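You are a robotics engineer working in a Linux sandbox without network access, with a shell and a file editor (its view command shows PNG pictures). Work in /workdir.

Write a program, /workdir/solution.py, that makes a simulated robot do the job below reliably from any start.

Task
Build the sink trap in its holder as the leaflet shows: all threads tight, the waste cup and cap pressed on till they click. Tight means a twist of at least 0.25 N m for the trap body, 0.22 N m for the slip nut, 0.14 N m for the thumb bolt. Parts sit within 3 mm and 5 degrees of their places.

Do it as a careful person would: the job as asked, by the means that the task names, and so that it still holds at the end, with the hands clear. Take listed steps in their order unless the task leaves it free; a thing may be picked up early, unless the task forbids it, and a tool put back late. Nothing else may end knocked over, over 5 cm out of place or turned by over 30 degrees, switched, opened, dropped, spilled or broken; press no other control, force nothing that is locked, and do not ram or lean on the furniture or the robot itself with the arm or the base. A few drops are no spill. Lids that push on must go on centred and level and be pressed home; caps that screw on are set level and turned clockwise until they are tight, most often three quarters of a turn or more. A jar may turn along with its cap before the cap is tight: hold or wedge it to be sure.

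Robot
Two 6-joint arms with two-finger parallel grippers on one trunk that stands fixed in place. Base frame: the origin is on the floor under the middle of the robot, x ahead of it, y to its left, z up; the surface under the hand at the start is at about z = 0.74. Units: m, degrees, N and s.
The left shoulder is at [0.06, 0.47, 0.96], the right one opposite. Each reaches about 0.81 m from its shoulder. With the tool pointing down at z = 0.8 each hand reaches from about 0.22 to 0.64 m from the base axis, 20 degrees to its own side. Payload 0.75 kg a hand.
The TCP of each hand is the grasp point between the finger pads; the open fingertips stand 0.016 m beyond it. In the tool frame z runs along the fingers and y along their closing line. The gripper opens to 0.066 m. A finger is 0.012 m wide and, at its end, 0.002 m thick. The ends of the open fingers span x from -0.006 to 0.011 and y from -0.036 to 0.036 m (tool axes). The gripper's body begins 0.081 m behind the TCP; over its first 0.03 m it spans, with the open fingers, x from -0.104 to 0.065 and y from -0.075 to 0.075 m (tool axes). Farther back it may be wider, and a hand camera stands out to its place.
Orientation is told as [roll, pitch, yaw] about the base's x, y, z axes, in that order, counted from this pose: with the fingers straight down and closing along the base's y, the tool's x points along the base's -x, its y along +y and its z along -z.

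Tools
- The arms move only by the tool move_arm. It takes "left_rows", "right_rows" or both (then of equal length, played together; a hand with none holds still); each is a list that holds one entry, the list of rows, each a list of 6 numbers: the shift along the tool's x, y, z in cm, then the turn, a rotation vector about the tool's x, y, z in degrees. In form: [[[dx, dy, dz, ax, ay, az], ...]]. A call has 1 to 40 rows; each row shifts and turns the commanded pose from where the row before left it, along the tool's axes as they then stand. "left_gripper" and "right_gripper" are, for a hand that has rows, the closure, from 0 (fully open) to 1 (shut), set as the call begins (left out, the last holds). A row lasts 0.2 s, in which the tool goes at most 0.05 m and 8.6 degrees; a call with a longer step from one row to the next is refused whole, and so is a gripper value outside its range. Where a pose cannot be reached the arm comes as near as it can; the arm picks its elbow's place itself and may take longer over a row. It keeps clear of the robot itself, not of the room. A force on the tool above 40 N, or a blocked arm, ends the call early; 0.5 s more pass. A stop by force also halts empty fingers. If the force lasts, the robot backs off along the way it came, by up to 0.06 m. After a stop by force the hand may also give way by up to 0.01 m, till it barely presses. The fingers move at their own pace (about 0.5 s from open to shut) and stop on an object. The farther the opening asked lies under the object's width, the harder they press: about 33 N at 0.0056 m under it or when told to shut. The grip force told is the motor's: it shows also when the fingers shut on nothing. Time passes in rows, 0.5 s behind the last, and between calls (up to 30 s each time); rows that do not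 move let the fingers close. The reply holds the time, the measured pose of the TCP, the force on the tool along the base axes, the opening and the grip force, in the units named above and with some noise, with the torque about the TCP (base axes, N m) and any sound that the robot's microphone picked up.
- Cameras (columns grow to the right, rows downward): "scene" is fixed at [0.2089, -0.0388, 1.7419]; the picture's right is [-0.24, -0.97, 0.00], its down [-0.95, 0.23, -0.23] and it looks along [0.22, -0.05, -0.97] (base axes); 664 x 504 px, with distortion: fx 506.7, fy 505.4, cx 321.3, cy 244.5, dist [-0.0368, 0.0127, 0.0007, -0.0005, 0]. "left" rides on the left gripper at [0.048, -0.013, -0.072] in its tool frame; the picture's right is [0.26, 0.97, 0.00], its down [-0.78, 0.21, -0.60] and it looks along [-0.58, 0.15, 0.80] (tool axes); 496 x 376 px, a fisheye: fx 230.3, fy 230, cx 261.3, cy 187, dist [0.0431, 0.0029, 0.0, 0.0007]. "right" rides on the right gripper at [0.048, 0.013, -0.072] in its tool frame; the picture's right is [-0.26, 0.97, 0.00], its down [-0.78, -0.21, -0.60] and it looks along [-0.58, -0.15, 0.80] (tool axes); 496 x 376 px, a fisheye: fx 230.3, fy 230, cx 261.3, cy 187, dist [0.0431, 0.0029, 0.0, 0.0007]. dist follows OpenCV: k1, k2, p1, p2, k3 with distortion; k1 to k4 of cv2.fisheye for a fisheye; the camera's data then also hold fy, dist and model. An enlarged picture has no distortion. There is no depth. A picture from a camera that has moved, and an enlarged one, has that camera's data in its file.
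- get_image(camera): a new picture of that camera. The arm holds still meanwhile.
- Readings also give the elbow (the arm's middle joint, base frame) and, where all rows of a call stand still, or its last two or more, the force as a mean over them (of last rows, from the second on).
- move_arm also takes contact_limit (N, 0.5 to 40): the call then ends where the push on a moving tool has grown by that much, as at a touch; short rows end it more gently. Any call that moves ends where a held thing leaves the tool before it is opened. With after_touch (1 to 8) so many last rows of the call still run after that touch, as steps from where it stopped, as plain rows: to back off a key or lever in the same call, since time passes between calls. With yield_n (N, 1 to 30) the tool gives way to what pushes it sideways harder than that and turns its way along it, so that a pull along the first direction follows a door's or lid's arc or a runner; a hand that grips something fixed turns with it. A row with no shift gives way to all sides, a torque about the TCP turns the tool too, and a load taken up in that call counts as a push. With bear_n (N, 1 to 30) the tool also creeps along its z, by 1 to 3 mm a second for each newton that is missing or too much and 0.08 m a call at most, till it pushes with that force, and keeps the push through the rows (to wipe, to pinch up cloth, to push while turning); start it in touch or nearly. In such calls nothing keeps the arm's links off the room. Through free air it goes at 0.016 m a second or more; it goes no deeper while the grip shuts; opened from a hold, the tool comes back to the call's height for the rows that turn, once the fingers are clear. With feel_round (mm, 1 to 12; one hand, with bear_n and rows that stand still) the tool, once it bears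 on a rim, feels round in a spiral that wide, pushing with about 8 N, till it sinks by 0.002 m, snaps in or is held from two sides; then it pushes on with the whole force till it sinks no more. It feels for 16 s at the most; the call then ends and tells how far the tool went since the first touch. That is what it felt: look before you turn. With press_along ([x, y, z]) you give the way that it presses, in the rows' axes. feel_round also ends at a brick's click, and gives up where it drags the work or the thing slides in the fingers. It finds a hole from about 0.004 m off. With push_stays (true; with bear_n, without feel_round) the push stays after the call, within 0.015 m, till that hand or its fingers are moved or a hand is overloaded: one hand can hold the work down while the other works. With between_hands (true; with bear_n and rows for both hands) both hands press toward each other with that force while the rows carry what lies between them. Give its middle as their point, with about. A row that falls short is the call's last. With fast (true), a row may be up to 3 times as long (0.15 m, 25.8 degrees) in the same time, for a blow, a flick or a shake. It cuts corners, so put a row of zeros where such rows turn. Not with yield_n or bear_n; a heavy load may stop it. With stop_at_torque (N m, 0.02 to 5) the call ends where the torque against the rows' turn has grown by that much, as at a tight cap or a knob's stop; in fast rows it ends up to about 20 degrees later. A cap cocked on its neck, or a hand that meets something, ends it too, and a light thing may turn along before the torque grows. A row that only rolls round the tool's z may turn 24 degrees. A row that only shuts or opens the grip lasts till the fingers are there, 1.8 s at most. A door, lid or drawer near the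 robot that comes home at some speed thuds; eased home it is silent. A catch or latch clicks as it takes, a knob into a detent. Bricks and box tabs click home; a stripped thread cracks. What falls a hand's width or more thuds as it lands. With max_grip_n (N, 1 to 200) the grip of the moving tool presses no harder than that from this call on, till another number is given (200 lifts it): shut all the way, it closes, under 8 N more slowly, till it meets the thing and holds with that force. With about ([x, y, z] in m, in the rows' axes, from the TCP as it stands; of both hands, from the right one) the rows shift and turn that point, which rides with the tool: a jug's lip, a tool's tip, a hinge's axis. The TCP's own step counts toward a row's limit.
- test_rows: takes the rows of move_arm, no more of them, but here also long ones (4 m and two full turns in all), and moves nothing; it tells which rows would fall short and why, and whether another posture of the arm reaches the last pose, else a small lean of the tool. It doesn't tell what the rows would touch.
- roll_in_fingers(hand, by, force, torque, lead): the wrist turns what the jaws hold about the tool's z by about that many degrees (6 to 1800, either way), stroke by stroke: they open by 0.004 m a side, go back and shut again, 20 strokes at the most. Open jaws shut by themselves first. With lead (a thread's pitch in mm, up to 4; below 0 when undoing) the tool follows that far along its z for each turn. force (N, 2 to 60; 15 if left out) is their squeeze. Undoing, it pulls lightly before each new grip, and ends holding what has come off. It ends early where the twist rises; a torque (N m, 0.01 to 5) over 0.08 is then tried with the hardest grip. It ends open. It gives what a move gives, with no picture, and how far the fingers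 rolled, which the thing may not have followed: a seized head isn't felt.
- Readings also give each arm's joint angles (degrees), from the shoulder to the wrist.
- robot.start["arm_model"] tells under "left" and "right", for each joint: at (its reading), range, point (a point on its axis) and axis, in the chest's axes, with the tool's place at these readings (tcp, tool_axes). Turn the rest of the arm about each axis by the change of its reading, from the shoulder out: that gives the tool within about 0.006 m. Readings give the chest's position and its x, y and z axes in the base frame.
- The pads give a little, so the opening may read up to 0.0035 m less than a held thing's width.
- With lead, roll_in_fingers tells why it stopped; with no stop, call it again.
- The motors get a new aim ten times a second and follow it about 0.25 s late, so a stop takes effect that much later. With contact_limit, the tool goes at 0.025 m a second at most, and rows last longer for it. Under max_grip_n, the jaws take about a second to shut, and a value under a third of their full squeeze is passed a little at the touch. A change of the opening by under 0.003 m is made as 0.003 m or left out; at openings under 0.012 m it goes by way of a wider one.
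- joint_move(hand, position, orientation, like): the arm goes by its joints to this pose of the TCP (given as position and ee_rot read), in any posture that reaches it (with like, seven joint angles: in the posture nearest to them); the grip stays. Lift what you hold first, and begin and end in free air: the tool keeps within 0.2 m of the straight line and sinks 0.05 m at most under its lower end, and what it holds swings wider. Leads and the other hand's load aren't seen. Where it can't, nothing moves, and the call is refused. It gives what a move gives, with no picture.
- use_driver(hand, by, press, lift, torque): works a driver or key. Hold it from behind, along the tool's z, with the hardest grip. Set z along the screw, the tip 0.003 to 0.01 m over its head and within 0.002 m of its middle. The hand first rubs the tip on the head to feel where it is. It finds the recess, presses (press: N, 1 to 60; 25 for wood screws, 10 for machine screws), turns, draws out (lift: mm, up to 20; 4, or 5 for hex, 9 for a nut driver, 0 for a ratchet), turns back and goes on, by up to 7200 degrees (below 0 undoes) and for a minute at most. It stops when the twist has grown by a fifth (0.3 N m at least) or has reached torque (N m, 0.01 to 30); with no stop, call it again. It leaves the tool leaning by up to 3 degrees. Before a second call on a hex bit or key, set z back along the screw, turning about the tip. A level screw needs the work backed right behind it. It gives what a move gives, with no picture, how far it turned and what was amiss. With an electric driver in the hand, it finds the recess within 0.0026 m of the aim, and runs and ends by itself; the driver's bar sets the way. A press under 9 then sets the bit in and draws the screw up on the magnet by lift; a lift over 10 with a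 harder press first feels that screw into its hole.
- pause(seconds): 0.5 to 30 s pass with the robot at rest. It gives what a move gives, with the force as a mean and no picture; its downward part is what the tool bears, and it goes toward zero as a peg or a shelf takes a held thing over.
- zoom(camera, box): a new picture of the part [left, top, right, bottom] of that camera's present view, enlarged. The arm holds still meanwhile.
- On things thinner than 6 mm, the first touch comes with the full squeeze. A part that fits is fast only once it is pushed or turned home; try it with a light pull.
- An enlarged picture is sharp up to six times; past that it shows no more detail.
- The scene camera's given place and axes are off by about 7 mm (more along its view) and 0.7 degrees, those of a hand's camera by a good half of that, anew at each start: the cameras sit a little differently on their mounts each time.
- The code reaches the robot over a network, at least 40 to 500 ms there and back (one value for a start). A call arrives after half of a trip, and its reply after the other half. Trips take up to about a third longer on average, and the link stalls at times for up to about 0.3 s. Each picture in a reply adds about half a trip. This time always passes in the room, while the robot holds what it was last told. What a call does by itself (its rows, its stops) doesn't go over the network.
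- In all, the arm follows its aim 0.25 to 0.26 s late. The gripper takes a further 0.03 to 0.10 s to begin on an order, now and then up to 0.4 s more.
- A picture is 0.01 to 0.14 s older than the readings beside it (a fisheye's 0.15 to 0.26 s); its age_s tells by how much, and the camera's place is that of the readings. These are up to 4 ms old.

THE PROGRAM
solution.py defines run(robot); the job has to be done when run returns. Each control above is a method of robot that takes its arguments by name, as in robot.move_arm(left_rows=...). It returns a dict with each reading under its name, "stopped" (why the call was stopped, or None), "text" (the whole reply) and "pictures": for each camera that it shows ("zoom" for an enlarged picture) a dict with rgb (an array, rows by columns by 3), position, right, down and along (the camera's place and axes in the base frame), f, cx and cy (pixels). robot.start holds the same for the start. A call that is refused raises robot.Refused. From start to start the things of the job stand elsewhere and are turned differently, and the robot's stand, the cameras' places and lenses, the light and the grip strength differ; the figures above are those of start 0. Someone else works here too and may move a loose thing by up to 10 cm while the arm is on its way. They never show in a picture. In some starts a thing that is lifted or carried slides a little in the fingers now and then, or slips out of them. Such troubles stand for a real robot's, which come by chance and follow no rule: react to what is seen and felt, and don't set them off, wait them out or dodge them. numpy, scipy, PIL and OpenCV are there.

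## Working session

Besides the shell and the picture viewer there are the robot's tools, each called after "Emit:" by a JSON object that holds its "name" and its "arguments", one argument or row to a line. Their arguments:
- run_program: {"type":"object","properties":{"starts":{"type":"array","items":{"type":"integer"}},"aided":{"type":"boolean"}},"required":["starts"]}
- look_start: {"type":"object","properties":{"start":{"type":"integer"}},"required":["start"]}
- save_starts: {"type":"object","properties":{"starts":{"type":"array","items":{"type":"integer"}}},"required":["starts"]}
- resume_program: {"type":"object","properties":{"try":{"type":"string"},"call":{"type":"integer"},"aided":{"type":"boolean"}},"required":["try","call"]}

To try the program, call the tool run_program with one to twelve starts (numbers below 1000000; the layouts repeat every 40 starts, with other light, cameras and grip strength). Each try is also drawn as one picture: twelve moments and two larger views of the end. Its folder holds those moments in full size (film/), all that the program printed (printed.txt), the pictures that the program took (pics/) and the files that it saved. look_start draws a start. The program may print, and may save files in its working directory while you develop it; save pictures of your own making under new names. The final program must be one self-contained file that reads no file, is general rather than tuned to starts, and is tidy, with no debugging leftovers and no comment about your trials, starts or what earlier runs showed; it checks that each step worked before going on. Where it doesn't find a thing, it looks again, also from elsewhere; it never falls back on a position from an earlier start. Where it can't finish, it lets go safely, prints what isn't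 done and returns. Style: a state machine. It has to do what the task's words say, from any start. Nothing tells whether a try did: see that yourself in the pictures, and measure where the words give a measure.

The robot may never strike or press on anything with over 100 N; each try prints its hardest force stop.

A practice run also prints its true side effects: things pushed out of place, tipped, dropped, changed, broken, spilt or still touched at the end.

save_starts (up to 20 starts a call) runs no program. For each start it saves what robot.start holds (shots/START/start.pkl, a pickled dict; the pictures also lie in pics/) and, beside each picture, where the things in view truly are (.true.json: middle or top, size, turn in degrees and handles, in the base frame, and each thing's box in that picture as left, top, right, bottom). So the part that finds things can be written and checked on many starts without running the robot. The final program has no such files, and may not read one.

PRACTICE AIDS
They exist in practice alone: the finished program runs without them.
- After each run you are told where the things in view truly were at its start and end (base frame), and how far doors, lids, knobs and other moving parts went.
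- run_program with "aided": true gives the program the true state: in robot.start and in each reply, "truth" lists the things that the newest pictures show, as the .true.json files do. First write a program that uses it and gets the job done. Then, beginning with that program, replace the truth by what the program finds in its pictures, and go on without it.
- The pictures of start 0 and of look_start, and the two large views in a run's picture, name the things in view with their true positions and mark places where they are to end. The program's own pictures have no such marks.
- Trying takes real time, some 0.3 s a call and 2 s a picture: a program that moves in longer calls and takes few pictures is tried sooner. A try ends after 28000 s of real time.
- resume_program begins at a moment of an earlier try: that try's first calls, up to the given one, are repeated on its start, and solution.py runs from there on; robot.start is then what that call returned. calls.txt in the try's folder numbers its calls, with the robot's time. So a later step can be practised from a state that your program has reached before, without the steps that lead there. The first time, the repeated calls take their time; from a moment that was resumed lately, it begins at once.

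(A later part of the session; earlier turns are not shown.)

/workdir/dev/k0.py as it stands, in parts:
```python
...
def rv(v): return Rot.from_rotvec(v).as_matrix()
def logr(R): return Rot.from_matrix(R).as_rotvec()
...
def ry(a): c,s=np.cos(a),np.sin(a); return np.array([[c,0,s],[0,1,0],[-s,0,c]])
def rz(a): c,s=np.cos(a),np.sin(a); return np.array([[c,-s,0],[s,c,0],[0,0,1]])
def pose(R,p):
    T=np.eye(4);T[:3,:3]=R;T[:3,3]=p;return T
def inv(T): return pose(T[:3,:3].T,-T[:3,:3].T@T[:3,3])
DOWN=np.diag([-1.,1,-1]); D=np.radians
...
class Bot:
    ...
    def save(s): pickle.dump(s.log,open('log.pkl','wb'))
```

View /tmp/m2.png

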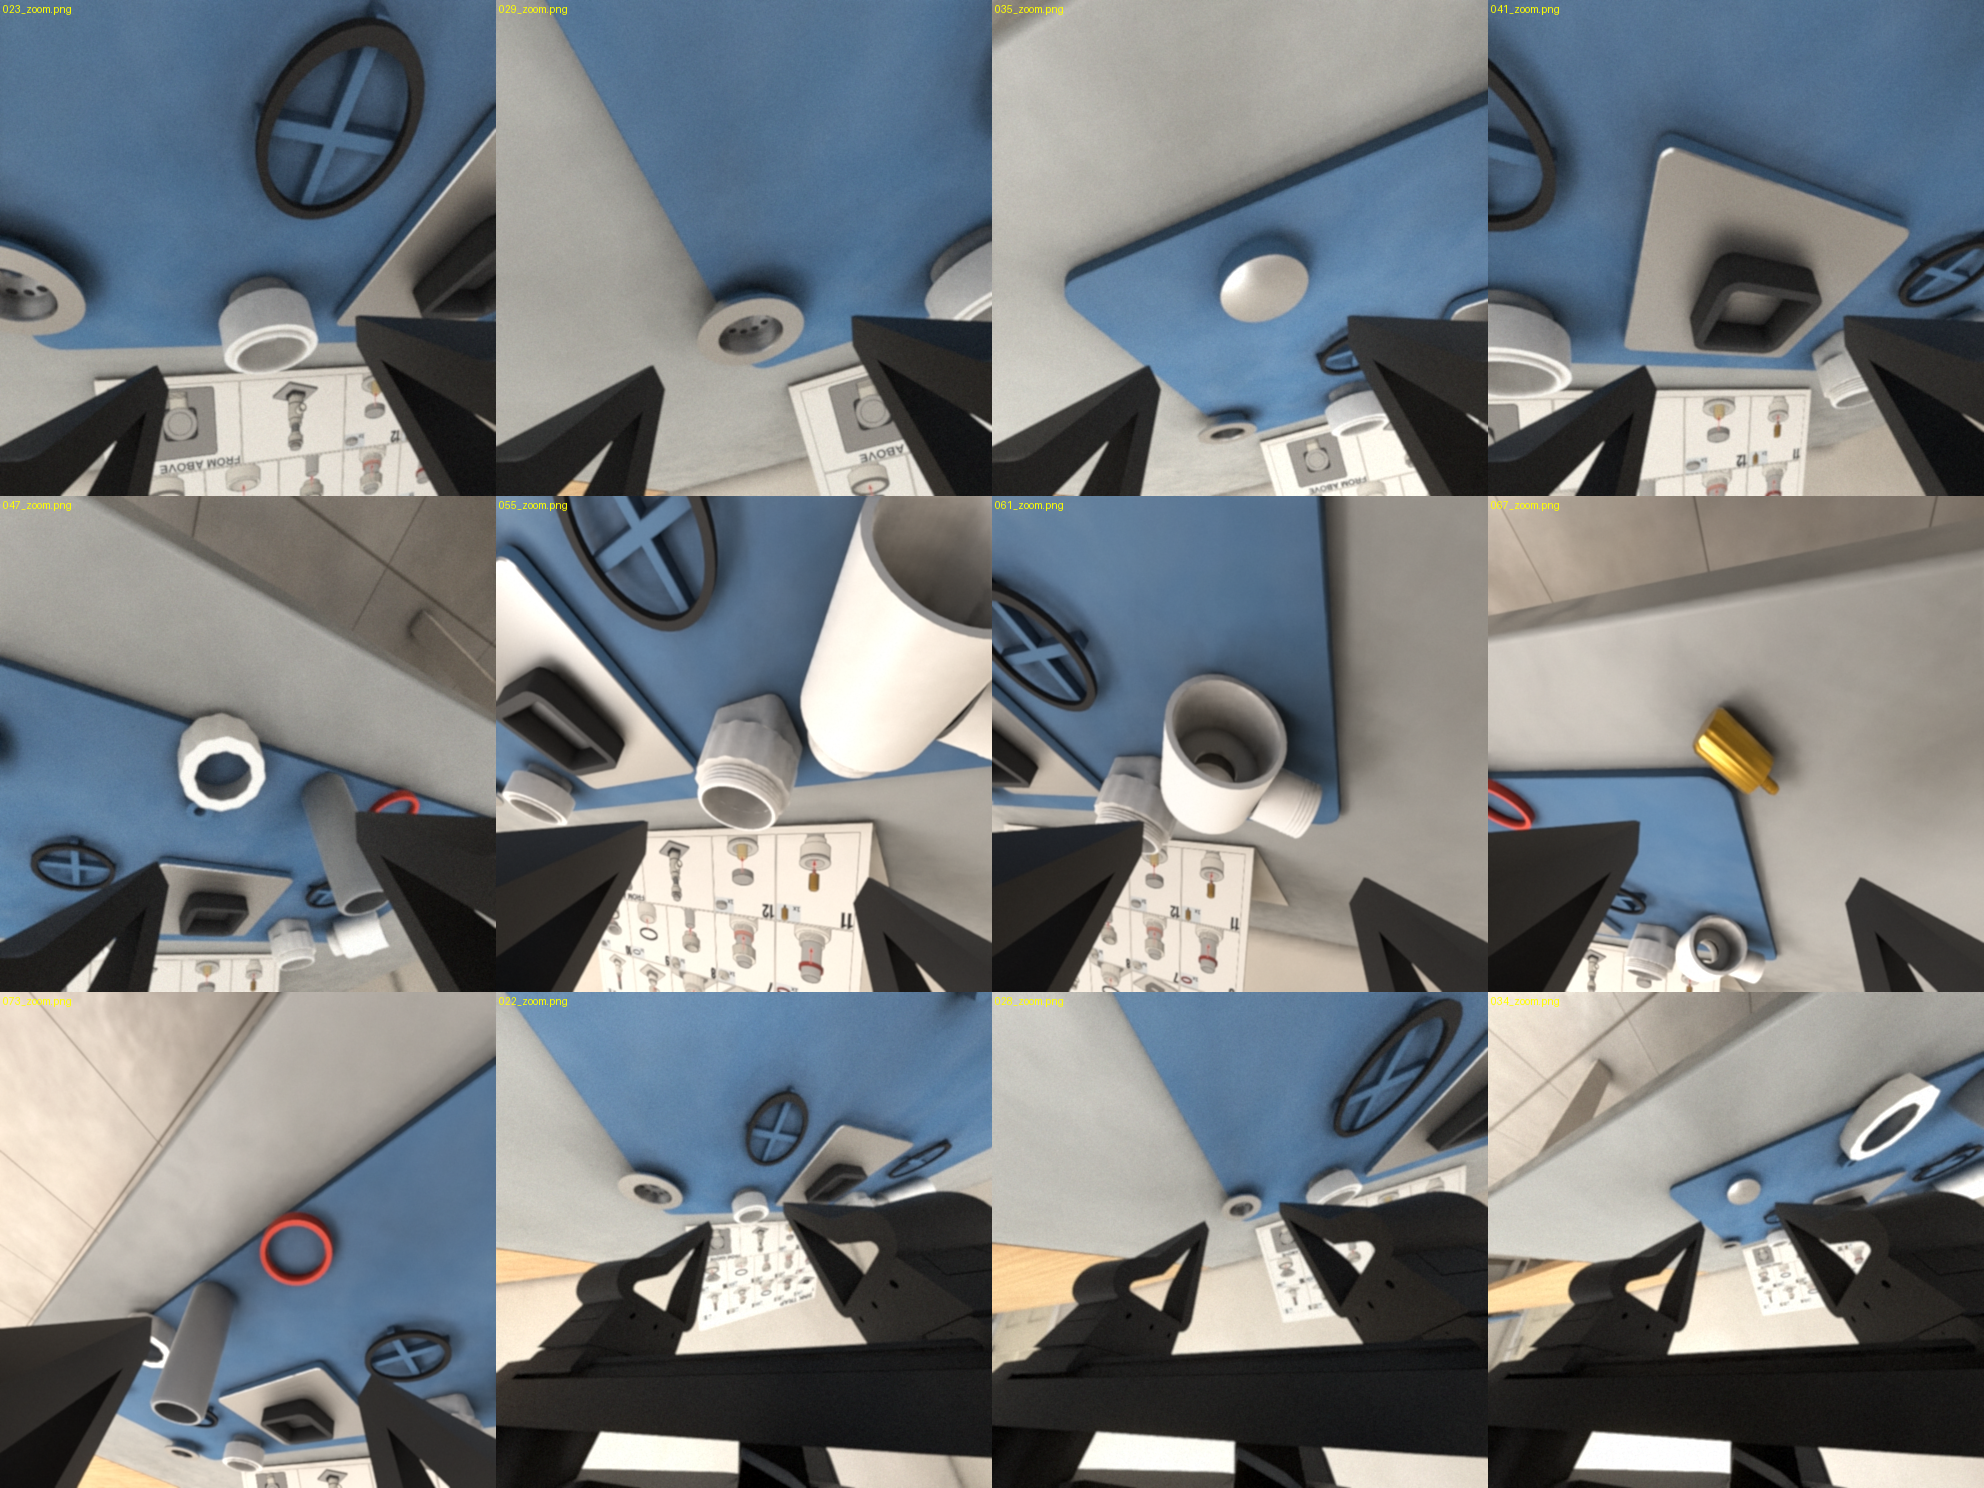

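```bash
cd /workdir
cat > dev/v0.py <<'E'
import numpy as np, cv2, pickle
from k0 import *
class View:
    def __init__(s,pic,T=None):
        s.rgb=np.ascontiguousarray(pic['rgb']); s.img=s.rgb.astype(np.float32); s.f=pic['f']; s.c=np.array([pic['cx'],pic['cy']])
        R=np.array([pic['right'],pic['down'],pic['along']]).T; u,_,v=np.linalg.svd(R)
        s.told=pose(u@v,pic['position']); s.T=s.told.copy() if T is None else T; s.size=np.array(s.rgb.shape[1::-1])
    def cam(s,P): return (P-s.T[:3,3])@s.T[:3,:3]
    def px(s,P):
        C=s.cam(P); return s.c+s.f*C[...,:2]/np.maximum(C[...,2:],1e-3)
    def ray(s,uv):
        uv=np.array(uv,float); return np.concatenate([(uv-s.c)/s.f,np.ones(uv.shape[:-1]+(1,))],-1)@s.T[:3,:3].T
    def on(s,uv,z):
        d=s.ray(uv); return s.T[:3,3]+d*((z-s.T[2,3])/d[...,2:])
def ortho(v,c,half,z,res=.0001):
    n=int(2*half/res); g=(np.arange(n)-(n-1)/2)*res
    Y,X=np.meshgrid(-g,-g); P=np.stack([c[0]+X,c[1]+Y,np.full_like(X,z)],-1); uv=v.px(P).astype(np.float32)
    return cv2.remap(v.rgb,uv[...,0],uv[...,1],cv2.INTER_CUBIC)
def loadpic(run,n):
    import json,glob
    from PIL import Image
    f=glob.glob(f'/workdir/runs/{run}_*/pics/{n:03d}_zoom.png')[0]; d=json.load(open(f[:-3]+'json')); d['rgb']=np.array(Image.open(f).convert('RGB')); return d
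E
cd dev; cat > t1.py <<'E'
from v0 import *
from scipy.optimize import least_squares
np.set_printoptions(precision=2,suppress=True,linewidth=200)
V={n:View(loadpic('004',n)) for n in range(3,9)}
# hand-picked centres (zoom px) with true places
pts=[(3,(501.5,436.5),(.458,.01,.759)),(5,(1531.5-1328,419),(.458,-.24,.759)),(3,(428.5,124),(.553,.01,.804)),(5,(1467-1328,126),(.553,-.24,.789)),(6,(94.5,831.5-504),(.345,-.011,.755)),(6,(307.5,742-504),(.344,-.081,.843)),(6,(548.5,734.5-504),(.34,-.161,.768)),(7,(1002-664,854.5-504),(.363,-.291,.759)),(5,(1838.5-1328,125),(.533,-.368,.765)),(4,(1018-664,239),(.503,-.115,.776))]
T0=V[3].T.copy()
def res(x):
    T=pose(rv(x[:3])@T0[:3,:3],T0[:3,3]+x[3:]); o=[]
    for v in V.values(): v.T=T
    for n,uv,P in pts: o+=list(V[n].px(np.array(P))-uv)
    return np.r_[o,x[:3]/.012,x[3:]/.007]
r=least_squares(res,np.zeros(6)); print(r.x*1000,res(r.x)); np.save('T004.npy',V[3].T)
def radial(v,c,z,rmax,res=.05):
    a=np.linspace(0,2*np.pi,180,endpoint=False); r=np.arange(0,rmax,res)/1000
    P=np.stack([c[0]+np.outer(np.cos(a),r),c[1]+np.outer(np.sin(a),r),np.full((180,len(r)),z)],-1); uv=v.px(P).astype(np.float32)
    I=cv2.remap(v.img,uv[...,0],uv[...,1],cv2.INTER_CUBIC); return r*1000,np.linalg.norm(np.gradient(I,axis=1),axis=2)
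from scipy.optimize import minimize
from scipy.signal import find_peaks
for (n,uv,P),name in zip(pts,'ringL ringR sed wcup washer tube nut cap strainer'.split()):
    v=V[n]; c=v.on(uv,P[2])[:2]
    f=lambda d:-(np.sqrt(radial(v,c+d/1000,P[2],32)[1]).mean(0)**4).sum()
    d=minimize(f,[0,0],method='Nelder-Mead',options=dict(initial_simplex=[[0,0],[.4,0],[0,.4]],xatol=.01)).x
    r,g=radial(v,c+d/1000,P[2],32); g=np.median(g,0); k=find_peaks(g,height=.5,prominence=.4)[0]; print(name,d,[(round(r[i],2),round(float(g[i]),1)) for i in k])
im=[ortho(V[4],(.503,-.115),.07,.753,.0002),ortho(V[4],(.503,-.115),.035,.776),ortho(V[6],(.34,-.161),.035,.768),ortho(V[3],(.553,.01),.035,.792),ortho(V[3],(.526,.102),.07,.776,.0002),ortho(V[8],(.318,.16),.035,.75)]
for m,st in zip(im,[50,100,100,100,50,100]):
    for k in range(350%st,700,st): m[k,::4]=(255,0,0); m[::4,k]=(255,0,0)
cv2.imwrite('/tmp/m.png',np.vstack([np.hstack(im[:3]),np.hstack(im[3:])])[...,::-1])
print(V[6].on((534,637-504),.762)*1000)
E
python3 t1.py
```

```text
[ 9.33 -1.92  7.   -5.29 -0.13  1.15] [ 0.09 -2.19  0.01 -1.12 -1.79  1.42  2.05  1.03  0.19  0.25 -0.09  0.01  0.95  0.28 -0.58 -0.35 -0.54  0.34 -0.27  0.32  0.78 -0.16  0.58 -0.76 -0.02  0.16]
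ringL [0.9  0.06] [(np.float64(0.25), 0.8), (np.float64(4.25), 0.8), (np.float64(24.15), 4.4), (np.float64(24.8), 2.4), (np.float64(28.8), 5.7)]
ringR [ 0.68 -0.06] [(np.float64(24.55), 7.0), (np.float64(28.55), 8.7)]
sed [0.3  0.95] [(np.float64(0.3), 0.9), (np.float64(20.4), 4.9), (np.float64(20.95), 26.6), (np.float64(21.45), 3.7), (np.float64(22.1), 1.7), (np.float64(22.65), 7.2), (np.float64(23.7), 2.3), (np.float64(24.25), 2.4), (np.float64(24.75), 1.7)]
wcup [-1.17 -0.07] [(np.float64(1.95), 1.3), (np.float64(2.45), 1.2), (np.float64(2.8), 1.3), (np.float64(20.4), 4.5), (np.float64(20.8), 2.2), (np.float64(22.25), 3.8), (np.float64(23.9), 3.4), (np.float64(27.95), 3.7), (np.float64(28.45), 31.4), (np.float64(29.0), 5.8)]
washer [0.27 0.26] [(np.float64(16.8), 4.8), (np.float64(17.35), 12.5), (np.float64(17.85), 2.1), (np.float64(20.0), 13.4)]
tube [0.05 0.16] [(np.float64(12.45), 5.0), (np.float64(12.9), 31.9), (np.float64(13.4), 6.0), (np.float64(14.15), 2.3), (np.float64(14.6), 11.1), (np.float64(15.1), 2.5), (np.float64(15.75), 3.1)]
nut [0.01 0.14] [(np.float64(16.25), 31.0), (np.float64(16.5), 31.7), (np.float64(23.75), 9.7), (np.float64(23.95), 11.0), (np.float64(24.15), 12.3), (np.float64(24.3), 12.7)]
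cap [0.22 0.25] [(np.float64(0.65), 1.1), (np.float64(2.05), 0.9), (np.float64(20.6), 3.8), (np.float64(21.0), 25.5), (np.float64(21.55), 5.6)]
strainer [0.25 0.08] [(np.float64(4.5), 1.1), (np.float64(10.5), 1.7), (np.float64(13.35), 1.2), (np.float64(16.75), 2.4), (np.float64(17.9), 9.7), (np.float64(18.4), 36.4), (np.float64(30.1), 33.0), (np.float64(30.6), 6.7)]
[ 373.3  -164.95  762.  ]
```

View /tmp/m.png

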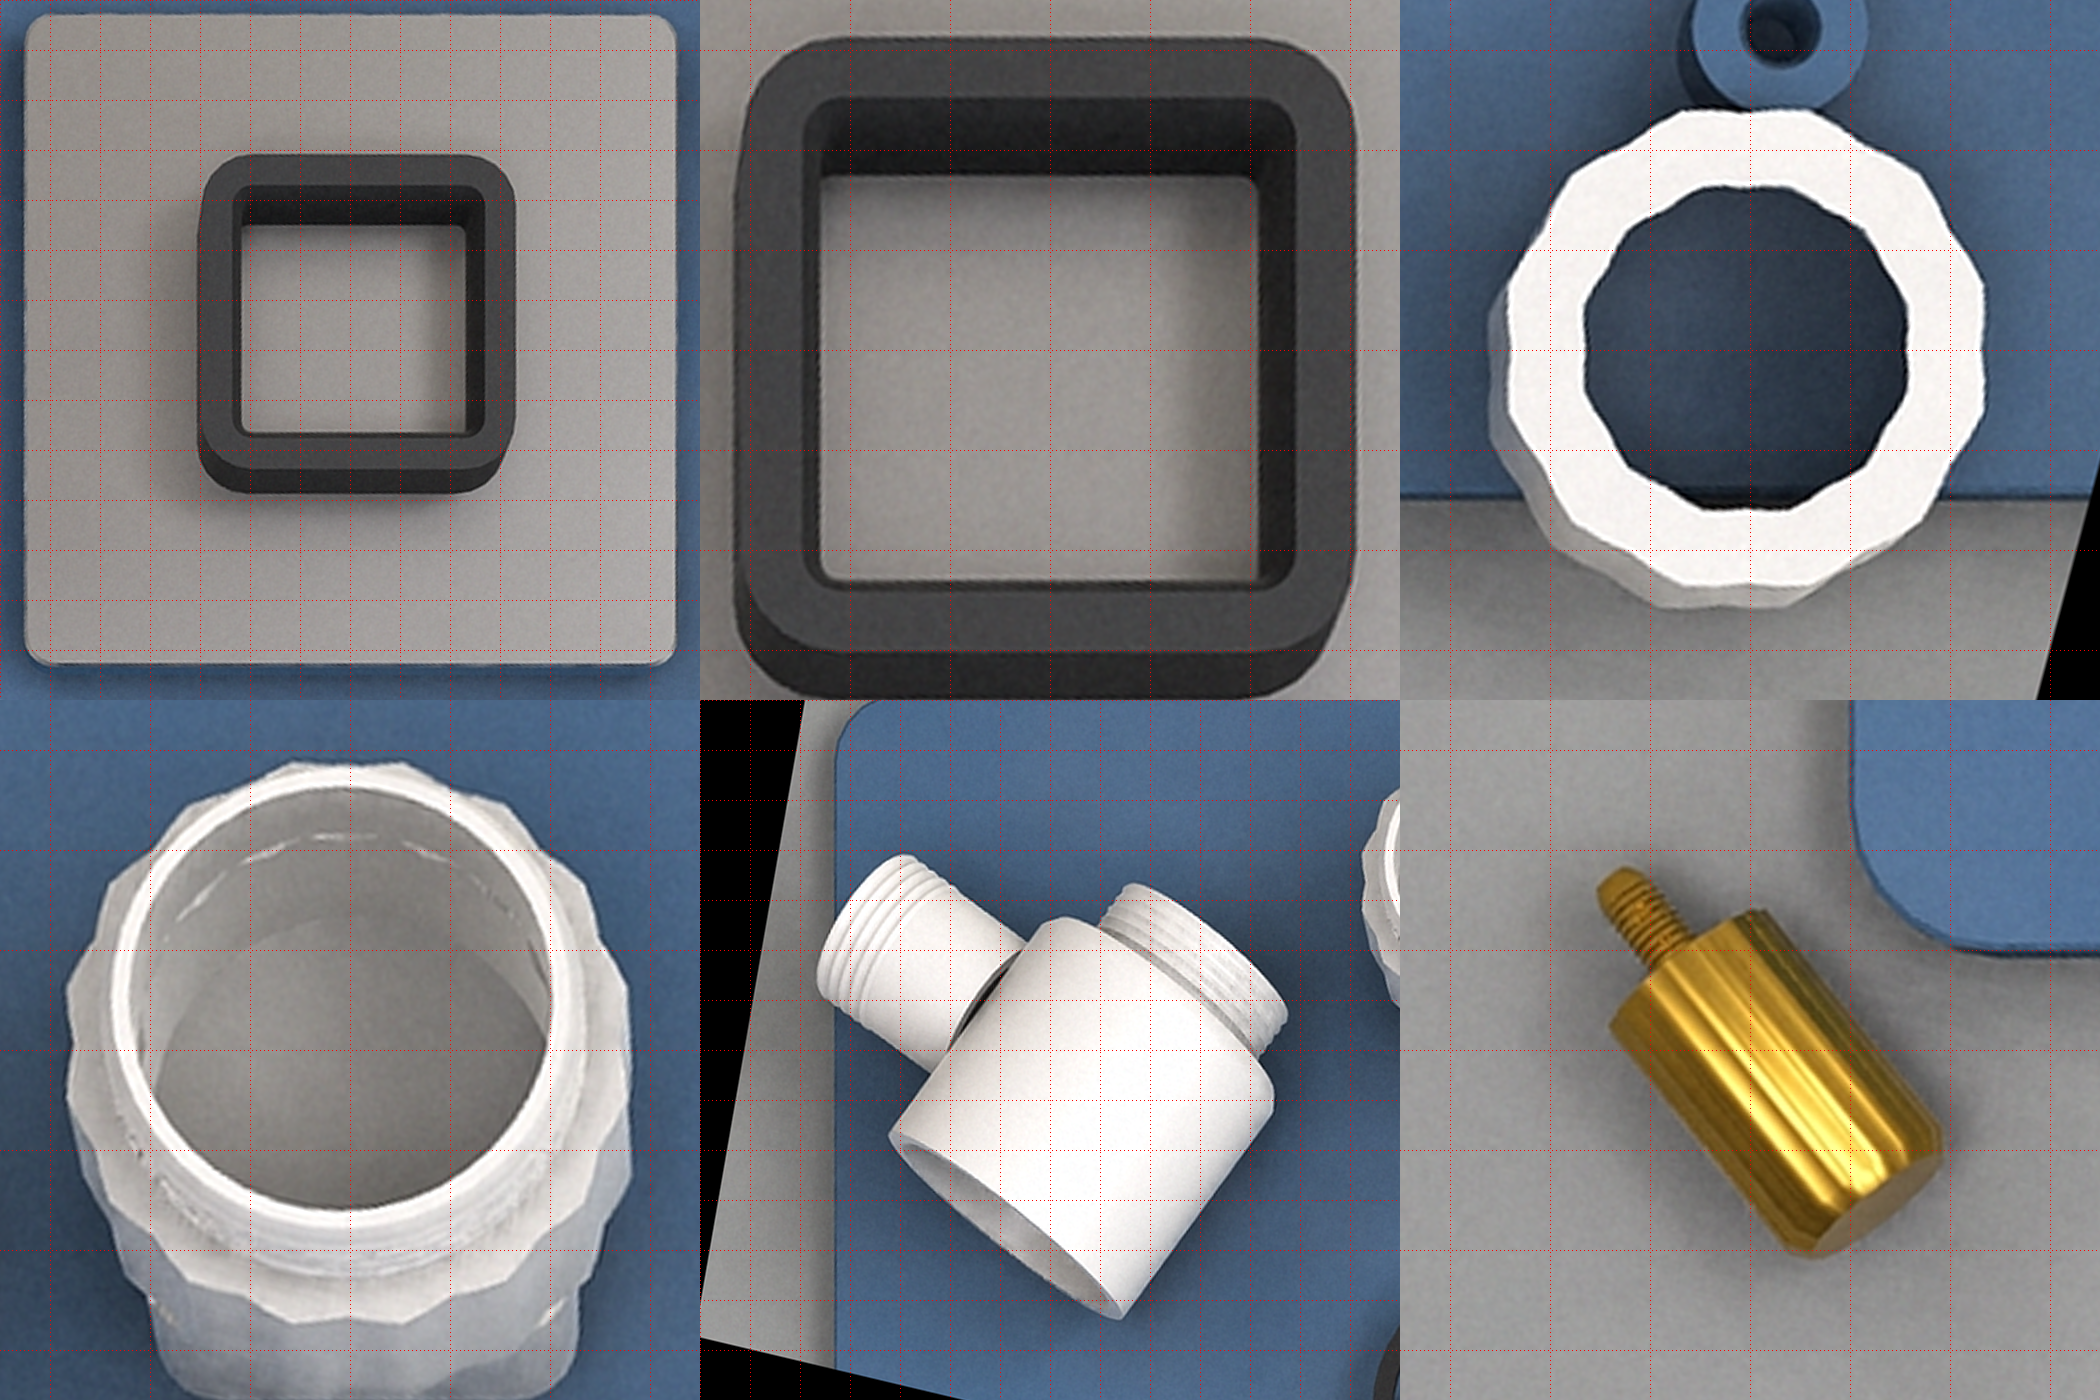

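```bash
cd /workdir/dev; cat > v1.py <<'E'
import numpy as np, cv2, pickle
from v0 import *
MM=1e-3
def apply(T,P): return P@T[:3,:3].T+T[:3,3]
def shift(x=0,y=0,z=0): return pose(np.eye(3),[x,y,z])
def rounded(x0,x1,y0,y1,r,z,step=2.):
    P,Tn=[],[]
    cs=np.array([(x1-r,y1-r),(x0+r,y1-r),(x0+r,y0+r),(x1-r,y0+r)])
    for k in range(4):
        a=(k+np.array([.17,.5,.83]))*np.pi/2; n=np.c_[np.cos(a),np.sin(a)]
        P.append(cs[k]+r*n); Tn.append(np.c_[-n[:,1],n[:,0]])
        a=(k+1)*np.pi/2; n=np.array([np.cos(a),np.sin(a)]); A,B=cs[k]+r*n,cs[(k+1)%4]+r*n
        m=step if step>=3 else 0
        m=int(m); t=(np.arange(m)+.5)/m; P.append(A+np.outer(t,B-A)); Tn.append(np.tile([-n[1],n[0]],(m,1)))
    P,Tn=np.vstack(P),np.vstack(Tn)
    return np.c_[P,np.full(len(P),z)],np.c_[Tn,np.zeros(len(P))]
def fluted(r,amp,z,n=72):
    a=(np.arange(n)+.5)*2*np.pi/n; w=np.abs((a*12/(2*np.pi))%1-.5)*4-1; dw=np.sign((a*12/(2*np.pi))%1-.5)*4*12/(2*np.pi)
    e,t=np.c_[np.cos(a),np.sin(a),0*a],np.c_[-np.sin(a),np.cos(a),0*a]
    Tn=t*r+e*(amp*dw)[:,None]
    return e*(r+amp*w)[:,None]+[0,0,z],Tn/np.linalg.norm(Tn,axis=1)[:,None]
def box(x0,x1,y0,y1,z0,z1): return np.c_[np.vstack([np.eye(3),-np.eye(3)]),[x1,y1,z1,-x0,-y0,-z0]]
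class Shape:
    def __init__(s,rims=(),flanks=(),lines=(),tubes=(),hulls=(),kids=(),n=64):
        a=(np.arange(n)+.5)*2*np.pi/n; e,t=np.c_[np.cos(a),np.sin(a),0*a],np.c_[-np.sin(a),np.cos(a),0*a]
        L=[(e*r+[0,0,z],t) for r,z in rims]+list(lines)
        s.P=np.vstack([p for p,_ in L]+[np.zeros((0,3))])*MM; s.Tn=np.vstack([t for _,t in L]+[np.zeros((0,3))])
        s.id=np.concatenate([np.full(len(p),i) for i,(p,_) in enumerate(L)]+[np.zeros(0,int)]); s.count=len(L)
        s.flanks=np.array(flanks,float).reshape(-1,3)*MM; s.tubes=np.array(tubes,float).reshape(-1,4)*MM
        s.hulls=[h*[1,1,1,MM] for h in hulls]; s.kids=list(kids); s.fn=[max(3,int(round((f[2]-f[1])/1.5))) for f in flanks]
    def edges(s,eye):
        P,Tn,I=[s.P],[s.Tn],[s.id]; k=s.count; d=np.hypot(eye[0],eye[1])
        for (r,z0,z1),m in zip(s.flanks,s.fn):
            for side in (1,-1):
                a=np.arctan2(eye[1],eye[0])+side*np.arccos(min(1,r/d)); z=z0+(z1-z0)*(np.arange(m)+.5)/m
                P.append(np.c_[np.full(m,r*np.cos(a)),np.full(m,r*np.sin(a)),z]); Tn.append(np.tile([0,0,-side*1.],(m,1))); I.append(np.full(m,k)); k+=1
        for T,kid in s.kids:
            p,t,i=kid.edges(apply(inv(T),eye)); P.append(apply(T,p)); Tn.append(t@T[:3,:3].T); I.append(i+k); k+=i.max(initial=-1)+1
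        return np.vstack(P),np.vstack(Tn),np.concatenate(I)
    def hides(s,P,eye,grow):
        hit=np.zeros(len(P),bool); d=eye-P; d[np.abs(d)<1e-9]=1e-9
        if len(s.tubes):
            ri,ro,z0,z1=s.tubes.T[:,:,None]; ta,tb=(z0-grow-P[:,2])/d[:,2],(z1+grow-P[:,2])/d[:,2]
            t0,t1=np.maximum(np.minimum(ta,tb),0),np.minimum(np.maximum(ta,tb),1)
            A,B,C=(d[:,:2]**2).sum(1),(d[:,:2]*P[:,:2]).sum(1),(P[:,:2]**2).sum(1); f=lambda t:(A*t+2*B)*t+C
            hit|=((t0<t1)&(f(np.clip(-B/A,t0,t1))<(ro+grow)**2)&(np.maximum(f(t0),f(t1))>np.where(ri>0,ri-grow,0)**2)).any(0)
        for h in s.hulls:
            den=d@h[:,:3].T; den[np.abs(den)<1e-12]=1e-12; t=(h[:,3]+grow-P@h[:,:3].T)/den
            hit|=np.maximum(np.where(den<0,t,0).max(1),0)<np.minimum(np.where(den>0,t,1).min(1),1)
        for T,kid in s.kids:
            Ti=inv(T); hit|=kid.hides(apply(Ti,P),apply(Ti,eye),grow)
        return hit
def hidden(P,eye,things,grow=1*MM):
    hit=np.zeros(len(P),bool)
    for shape,T in things:
        Ti=inv(T); hit|=shape.hides(apply(Ti,P),apply(Ti,eye),grow)
    return hit
def normals(v,P,Tn):
    uv=v.px(P); t=v.px(P+1e-4*Tn)-uv; t/=np.linalg.norm(t,axis=1)[:,None]+1e-12
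    return uv,np.c_[t[:,1],-t[:,0]]
def visible(v,shape,T,others=(),spacing=3):
    eye=v.T[:3,3]; e=apply(inv(T),eye); P,Tn,I=shape.edges(e); W=apply(T,P); uv=v.px(W)
    k=np.flatnonzero((v.cam(W)[:,2]>.01)&(uv>4).all(1)&(uv<v.size-5).all(1))
    cell=(uv[k]//spacing).astype(int); k=k[np.unique((I[k]*1000+cell[:,0])*1000+cell[:,1],return_index=True)[1]]
    k=k[~shape.hides(P[k],e,-.25*MM)]; k=k[~hidden(W[k],eye,others)]
    return k,P[k],Tn[k],I[k]
def peaks(v,uv,n,reach,K=4):
    s=np.arange(-reach-1,reach+1.01,.5); t=np.c_[-n[:,1],n[:,0]]; prof=0
    for a in (-2,-1,0,1,2):
        q=((uv+a*t)[:,None]+s[None,:,None]*n[:,None]).astype(np.float32); prof=prof+cv2.remap(v.img,q[...,0],q[...,1],cv2.INTER_CUBIC,borderMode=cv2.BORDER_REPLICATE)/5
    g=np.linalg.norm(prof[:,3:]-prof[:,:-3],axis=2)/1.5; s=(s[3:]+s[:-3])/2
    l,m,r=g[:,:-2],g[:,1:-1],g[:,2:]; top=np.where((m>l)&(m>=r),m,0); off=s[1:-1]+.25*(l-r)/np.minimum(l-2*m+r,-1e-6)
    k=np.argsort(-top,1)[:,:K]; return np.take_along_axis(off,k,1),np.take_along_axis(top,k,1)
def draw(v,things,others=(),scale=1):
    im=cv2.resize(v.rgb,None,fx=scale,fy=scale,interpolation=cv2.INTER_CUBIC)
    for i,(sh,T) in enumerate(things):
        k,P,Tn,I=visible(v,sh,T,list(others)+things[:i]+things[i+1:],4)
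        for u in v.px(apply(T,P)): cv2.circle(im,tuple(int(round(x)) for x in ((u+.5)*scale-.5)*16),12,(255,0,255) if i%2 else (0,255,0),-1,cv2.LINE_AA,4)
    return im
from scipy.spatial import ConvexHull
def hull(pts):
    e=np.unique(ConvexHull(np.array(pts,float)).equations.round(5),axis=0); return e*[1,1,1,-1]
def gripper(w):
    w=w/MM/2
    return Shape(hulls=[hull([(x,s*(w+y),z) for x,y,z in [(-6,0,16),(7,0,16),(-6,2,16),(7,2,16),(-27,3,-48),(28,3,-48),(-24,25,-45),(26,25,-45),(-20,5,-81),(20,5,-81),(-20,24,-81),(20,24,-81)]]) for s in(1,-1)]+[box(-22,24,-75,75,-115,-81)])
G=dict(bx0=-175,bx1=105,by=265,br=14,bt=8,ph=65,pr=5,pz=6,co=30.8,cr=9,cz=28,ci=24.7,cb=22.3,
 gx=-45,gy=125,gz=7,ri=24.5,ro=28.5,rh=4,
 s_f=22,s_fr=4,s_z0=20,s_r=27.9,s_a=.6,s_z1=44,s_n=23.7,s_t=22.65,s_i=21,
 b_r=28.5,b_i=24.5,b_z=54,b_c=26.5,b_zs=56,b_n=19.8,b_t=18.8,b_ni=16.3,o_r=16,o_z=36,o_x=57.5,o_i=13,
 t_r=15.75,t_t=14.6,t_i=12.9,w_i=17.3,w_o=20,w_h=7,n_r=24,n_a=.5,n_i=16.4,n_ia=.3,
 c_s=19.5,c_z0=14,c_r=28.5,c_z1=38,c_l=23.9,c_t=22.25,c_i=20.4,st_r=30.1,st_i=18.4,st_z=14.5,st_b=19.5,k_r=21,k_z=10,h_r=10,h_z=11,h_t=8,h_s=3)
def models(G):
    g=type('g',(),G); M={}
    sq=lambda h,r,z,n:rounded(-h,h,-h,h,r,z,n)
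    M['board']=Shape(lines=[rounded(g.bx0,g.bx1,-g.by,g.by,g.br,0,150),rounded(g.bx0,g.bx1,-g.by,g.by,g.br,-g.bt,150),sq(g.ph,g.pr,g.pz,50),sq(g.co,g.cr,g.cz,20),sq(g.co,g.cr,g.pz,20),sq(g.ci,3,g.cz,16),sq(g.cb,1,g.pz,16)],
        hulls=[box(g.bx0+1,g.bx1-1,-g.by+1,g.by-1,-g.bt,0),box(-g.ph+.5,g.ph-.5,-g.ph+.5,g.ph-.5,0,g.pz),box(g.cb,g.co,-28,28,g.pz,g.cz-2),box(-g.co,-g.cb,-28,28,g.pz,g.cz-2),box(-28,28,g.cb,g.co,g.pz,g.cz-2),box(-28,28,-g.co,-g.cb,g.pz,g.cz-2)])
    M['ring']=Shape(rims=[(g.ri,0),(g.ri,g.rh),(g.ro,0),(g.ro,g.rh)],tubes=[(g.ri,g.ro,0,g.rh)])
    M['sed']=Shape(rims=[(g.s_i,56),(g.s_t,56)],flanks=[(g.s_n,45,54),(g.s_r+g.s_a*.7,21,43)],lines=[sq(g.s_f,g.s_fr,0,12),fluted(g.s_r,g.s_a,g.s_z0),fluted(g.s_r,g.s_a,g.s_z1)],tubes=[(g.s_i,g.s_r-g.s_a,g.s_z0,g.s_z1),(g.s_i,g.s_n,g.s_z1,55),(g.s_i,g.s_t,55,56)],hulls=[box(-g.s_f,g.s_f,-g.s_f+2,g.s_f-2,0,g.s_z0),box(-g.s_f+2,g.s_f-2,-g.s_f,g.s_f,0,g.s_z0)])
    out=Shape(rims=[(g.o_r,g.o_x),(g.o_i,g.o_x)],flanks=[(g.o_r,30,56)],tubes=[(g.o_i,g.o_r,26,g.o_x)],n=40)
    M['body']=Shape(rims=[(g.b_r,0),(g.b_i,0),(g.b_r,g.b_z),(g.b_c,g.b_zs),(g.b_t,68),(g.b_ni,68)],flanks=[(g.b_r,1,53),(g.b_n,57,66)],tubes=[(g.b_i,g.b_r,0,g.b_z),(g.b_ni,g.b_c,52,g.b_zs),(g.b_ni,g.b_n,g.b_zs,67),(g.b_ni,g.b_t,67,68)],kids=[(pose(ry(np.pi/2),[0,0,g.o_z*MM]),out)])
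    M['tube']=Shape(rims=[(g.t_i,0),(g.t_t,0),(g.t_r,1.5),(g.t_r,93.5),(g.t_t,95),(g.t_i,95)],flanks=[(g.t_r,2,93)],tubes=[(g.t_i,g.t_r,1.5,93.5),(g.t_i,g.t_t,0,95)],n=48)
    M['washer']=Shape(rims=[(g.w_i,0),(g.w_i,g.w_h),(g.w_o,0),(g.w_o,g.w_h)],tubes=[(g.w_i,g.w_o,0,g.w_h)])
    M['nut']=Shape(lines=[fluted(g.n_r,g.n_a,0),fluted(g.n_r,g.n_a,20),fluted(g.n_i,g.n_ia,20)],flanks=[(g.n_r+g.n_a*.7,1,19)],tubes=[(20,g.n_r-g.n_a,0,20),(g.n_i+g.n_ia,21,17,20)])
    M['cup']=Shape(rims=[(g.c_s,0),(g.c_r,g.c_z0),(g.c_r,g.c_z1),(g.c_t,41),(g.c_i,41)],flanks=[(g.c_s,1,13),(g.c_r,15,37)],tubes=[(16,g.c_s,0,g.c_z0),(g.c_i,g.c_r,g.c_z0,g.c_z1),(g.c_i,g.c_t,g.c_z1,41),(0,22,15,18)])
    M['strainer']=Shape(rims=[(g.st_r,17),(g.st_i,17),(g.st_r,g.st_z),(g.st_b,0)],flanks=[(g.st_b,1,14)],tubes=[(g.st_i,g.st_r,g.st_z,17),(g.st_i,g.st_b,0,g.st_z),(0,g.st_b,0,2)])
    M['cap']=Shape(rims=[(g.k_r,0),(g.k_r,g.k_z)],flanks=[(g.k_r,1,9)],tubes=[(0,g.k_r,0,g.k_z)])
    M['bolt']=Shape(rims=[(g.h_r,g.h_z),(g.h_r,40),(g.h_t,42),(2,0)],flanks=[(g.h_r,12,39),(g.h_s,2,10)],tubes=[(0,g.h_r,g.h_z,40),(0,g.h_t,40,42),(0,g.h_s,1,g.h_z)],n=32)
    return M
def twist(T,x): return pose(rv(x[:3])@T[:3,:3],T[:3,3]+x[3:])
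def jac(v,W,c):
    C=v.cam(W); z=C[:,2]; R=v.T[:3,:3]
    A=v.f*(R.T[None,:2]-(C[:,:2]/z[:,None])[:,:,None]*R.T[2])/z[:,None,None]
    return np.concatenate([np.cross((W-c)[:,None],A),A],2)
def chamfer(v):
    if not hasattr(v,'dt'):
        b=cv2.GaussianBlur(v.img,(0,0),1.); gx,gy=cv2.Sobel(b,cv2.CV_32F,1,0)/8,cv2.Sobel(b,cv2.CV_32F,0,1)/8
        xx,yy,xy=(gx*gx).sum(2),(gy*gy).sum(2),(gx*gy).sum(2); a=.5*np.arctan2(2*xy,xx-yy); m=np.sqrt(xx+yy)
        e=cv2.Canny((m*np.cos(a)*8).astype(np.int16),(m*np.sin(a)*8).astype(np.int16),20,36,L2gradient=True)>0
        v.dt=np.array([cv2.distanceTransform((~(e&(np.abs(np.cos(a-k*np.pi/8))>.94))).astype(np.uint8),cv2.DIST_L2,3) for k in range(8)])
    return v.dt
E
cat > t2.py <<'E'
from v1 import *
import glob,re
np.set_printoptions(precision=2,suppress=True,linewidth=200)
rng=np.random.default_rng(0)
def coarse(vs,things,others,sig):
    x=np.zeros(6); S=sig.copy(); T0=vs[0].T.copy()
    for it in range(7):
        X=rng.normal(size=(2500,6))*S; X[0]=0; sc=0; n=0
        for v in vs:
            dt=chamfer(v); W,Tn=[],[]
            for i,(sh,T) in enumerate(things):
                k,P,t,I=visible(v,sh,T,list(others)+things[:i]+things[i+1:],10); W.append(apply(T,P)); Tn.append(t@T[:3,:3].T)
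            W,Tn=np.vstack(W),np.vstack(Tn); uv,nn=normals(v,W,Tn); J=-jac(v,W,v.T[:3,3]); b=np.round(np.arctan2(nn[:,1],nn[:,0])/np.pi*8).astype(int)%8
            q=uv[:,:,None]+J@X.T; tau=max(2.5,.5*np.median(np.std(q,axis=2)))
            d=dt[b[:,None],np.clip(q[:,1].round().astype(int),0,v.size[1]-1),np.clip(q[:,0].round().astype(int),0,v.size[0]-1)]
            sc=sc+np.maximum(0,1-d/tau).sum(0)
        k=np.argsort(-sc)[:12]; T=twist(vs[0].T,X[k].mean(0)); S=S*.65
        for v in vs: v.T=T
M=models(G); B=shift(.5025,-.115,.748)
up=lambda x,y,z=.748,a=0:pose(rz(D(a)),[x,y,z])
def lying(x,y,z,a,h,roll): R=rz(D(a))@ry(np.pi/2)@rz(D(roll)); return pose(R,np.array([x,y,z])-R[:,2]*h)
obj=[['board',B],['ring',up(.4575,.01,.755)],['ring',up(.4575,-.24,.755)],['sed',up(.5525,.01,a=15)],['cup',up(.5525,-.24)],['tube',up(.344,-.081)],['washer',up(.345,-.011)],['nut',up(.34,-.161,a=15)],['cap',up(.363,-.291)],['strainer',up(.533,-.368)],['bolt',lying(.318,.16,.75,39,.021,0)],['body',lying(.5165,.0905,.7765,-39,.034,90)]]
obj[3][1]=up(.5525,.01); obj[10][1]=lying(.318,.16,.75,219,.021,0)
cams=[]
T=np.load('T004.npy'); cams.append(([View(loadpic('004',n),T) for n in range(3,9)]+[View(loadpic('006',19),T)] if 0 else [View(loadpic('004',n),T) for n in range(3,9)],None))
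L=pickle.load(open('../runs/006_start0/log.pkl','rb'))
low=[e for e in L if e['tag']=='low']
for e in L:
    if e['tag']=='board': cams[0][0].append(View(e['r']['pictures']['zoom'],T))
for a,b in zip(low[::2],low[1::2]):
    h=a['k']['camera']; r=a['last']; H=pose(Rot.from_euler('xyz',r[h+'_ee_rot'],degrees=True).as_matrix()@DOWN,r[h+'_position'])
    vs=[View(e['r']['pictures']['zoom']) for e in(a,b)]; mount=inv(vs[0].told)@H
    coarse(vs,[(M[n],T) for n,T in obj],[(gripper(.066),H)],np.array([.04]*3+[.006]*3))
    d=inv(H)@vs[0].T@mount; print(h,np.degrees(logr(d[:3,:3])),d[:3,3]*1000)
    cams.append((vs,mount))
pickle.dump((obj,cams),open('/tmp/ba0.pkl','wb'))
ims=[draw(vs[1],[(M[n],T) for n,T in obj],[(gripper(.066),vs[0].T@m)]) for vs,m in cams[1:]]
cv2.imwrite('/tmp/m.png',np.vstack([np.hstack(ims[i:i+3]) for i in (0,3,6)])[...,::-1])
E
time python3 t2.py
```

```text
right [ 1.64 -1.91  3.71] [ -1.33 -13.67 -11.17]
right [-0.38  0.77  3.71] [ 4.46 -5.72 -9.27]
right [0.35 2.02 3.77] [ 8.97 -5.82 -9.06]
right [ 0.52 -2.32  3.94] [ -2.9   -8.36 -10.84]
right [-0.87 -1.45  3.77] [-1.62  1.59 -7.79]
left [ 0.24 -2.22 -6.59] [-6.22  7.09 -0.39]
left [ 0.48 -1.76 -6.69] [-5.    5.45  0.05]
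left [ 1.29  0.92 -6.68] [ 0.67  1.48 -0.33]
left [ 1.74 -1.73 -6.41] [-5.22  0.56  1.1 ]
real	0m13.277s
user	0m8.569s
sys	0m4.835s
```

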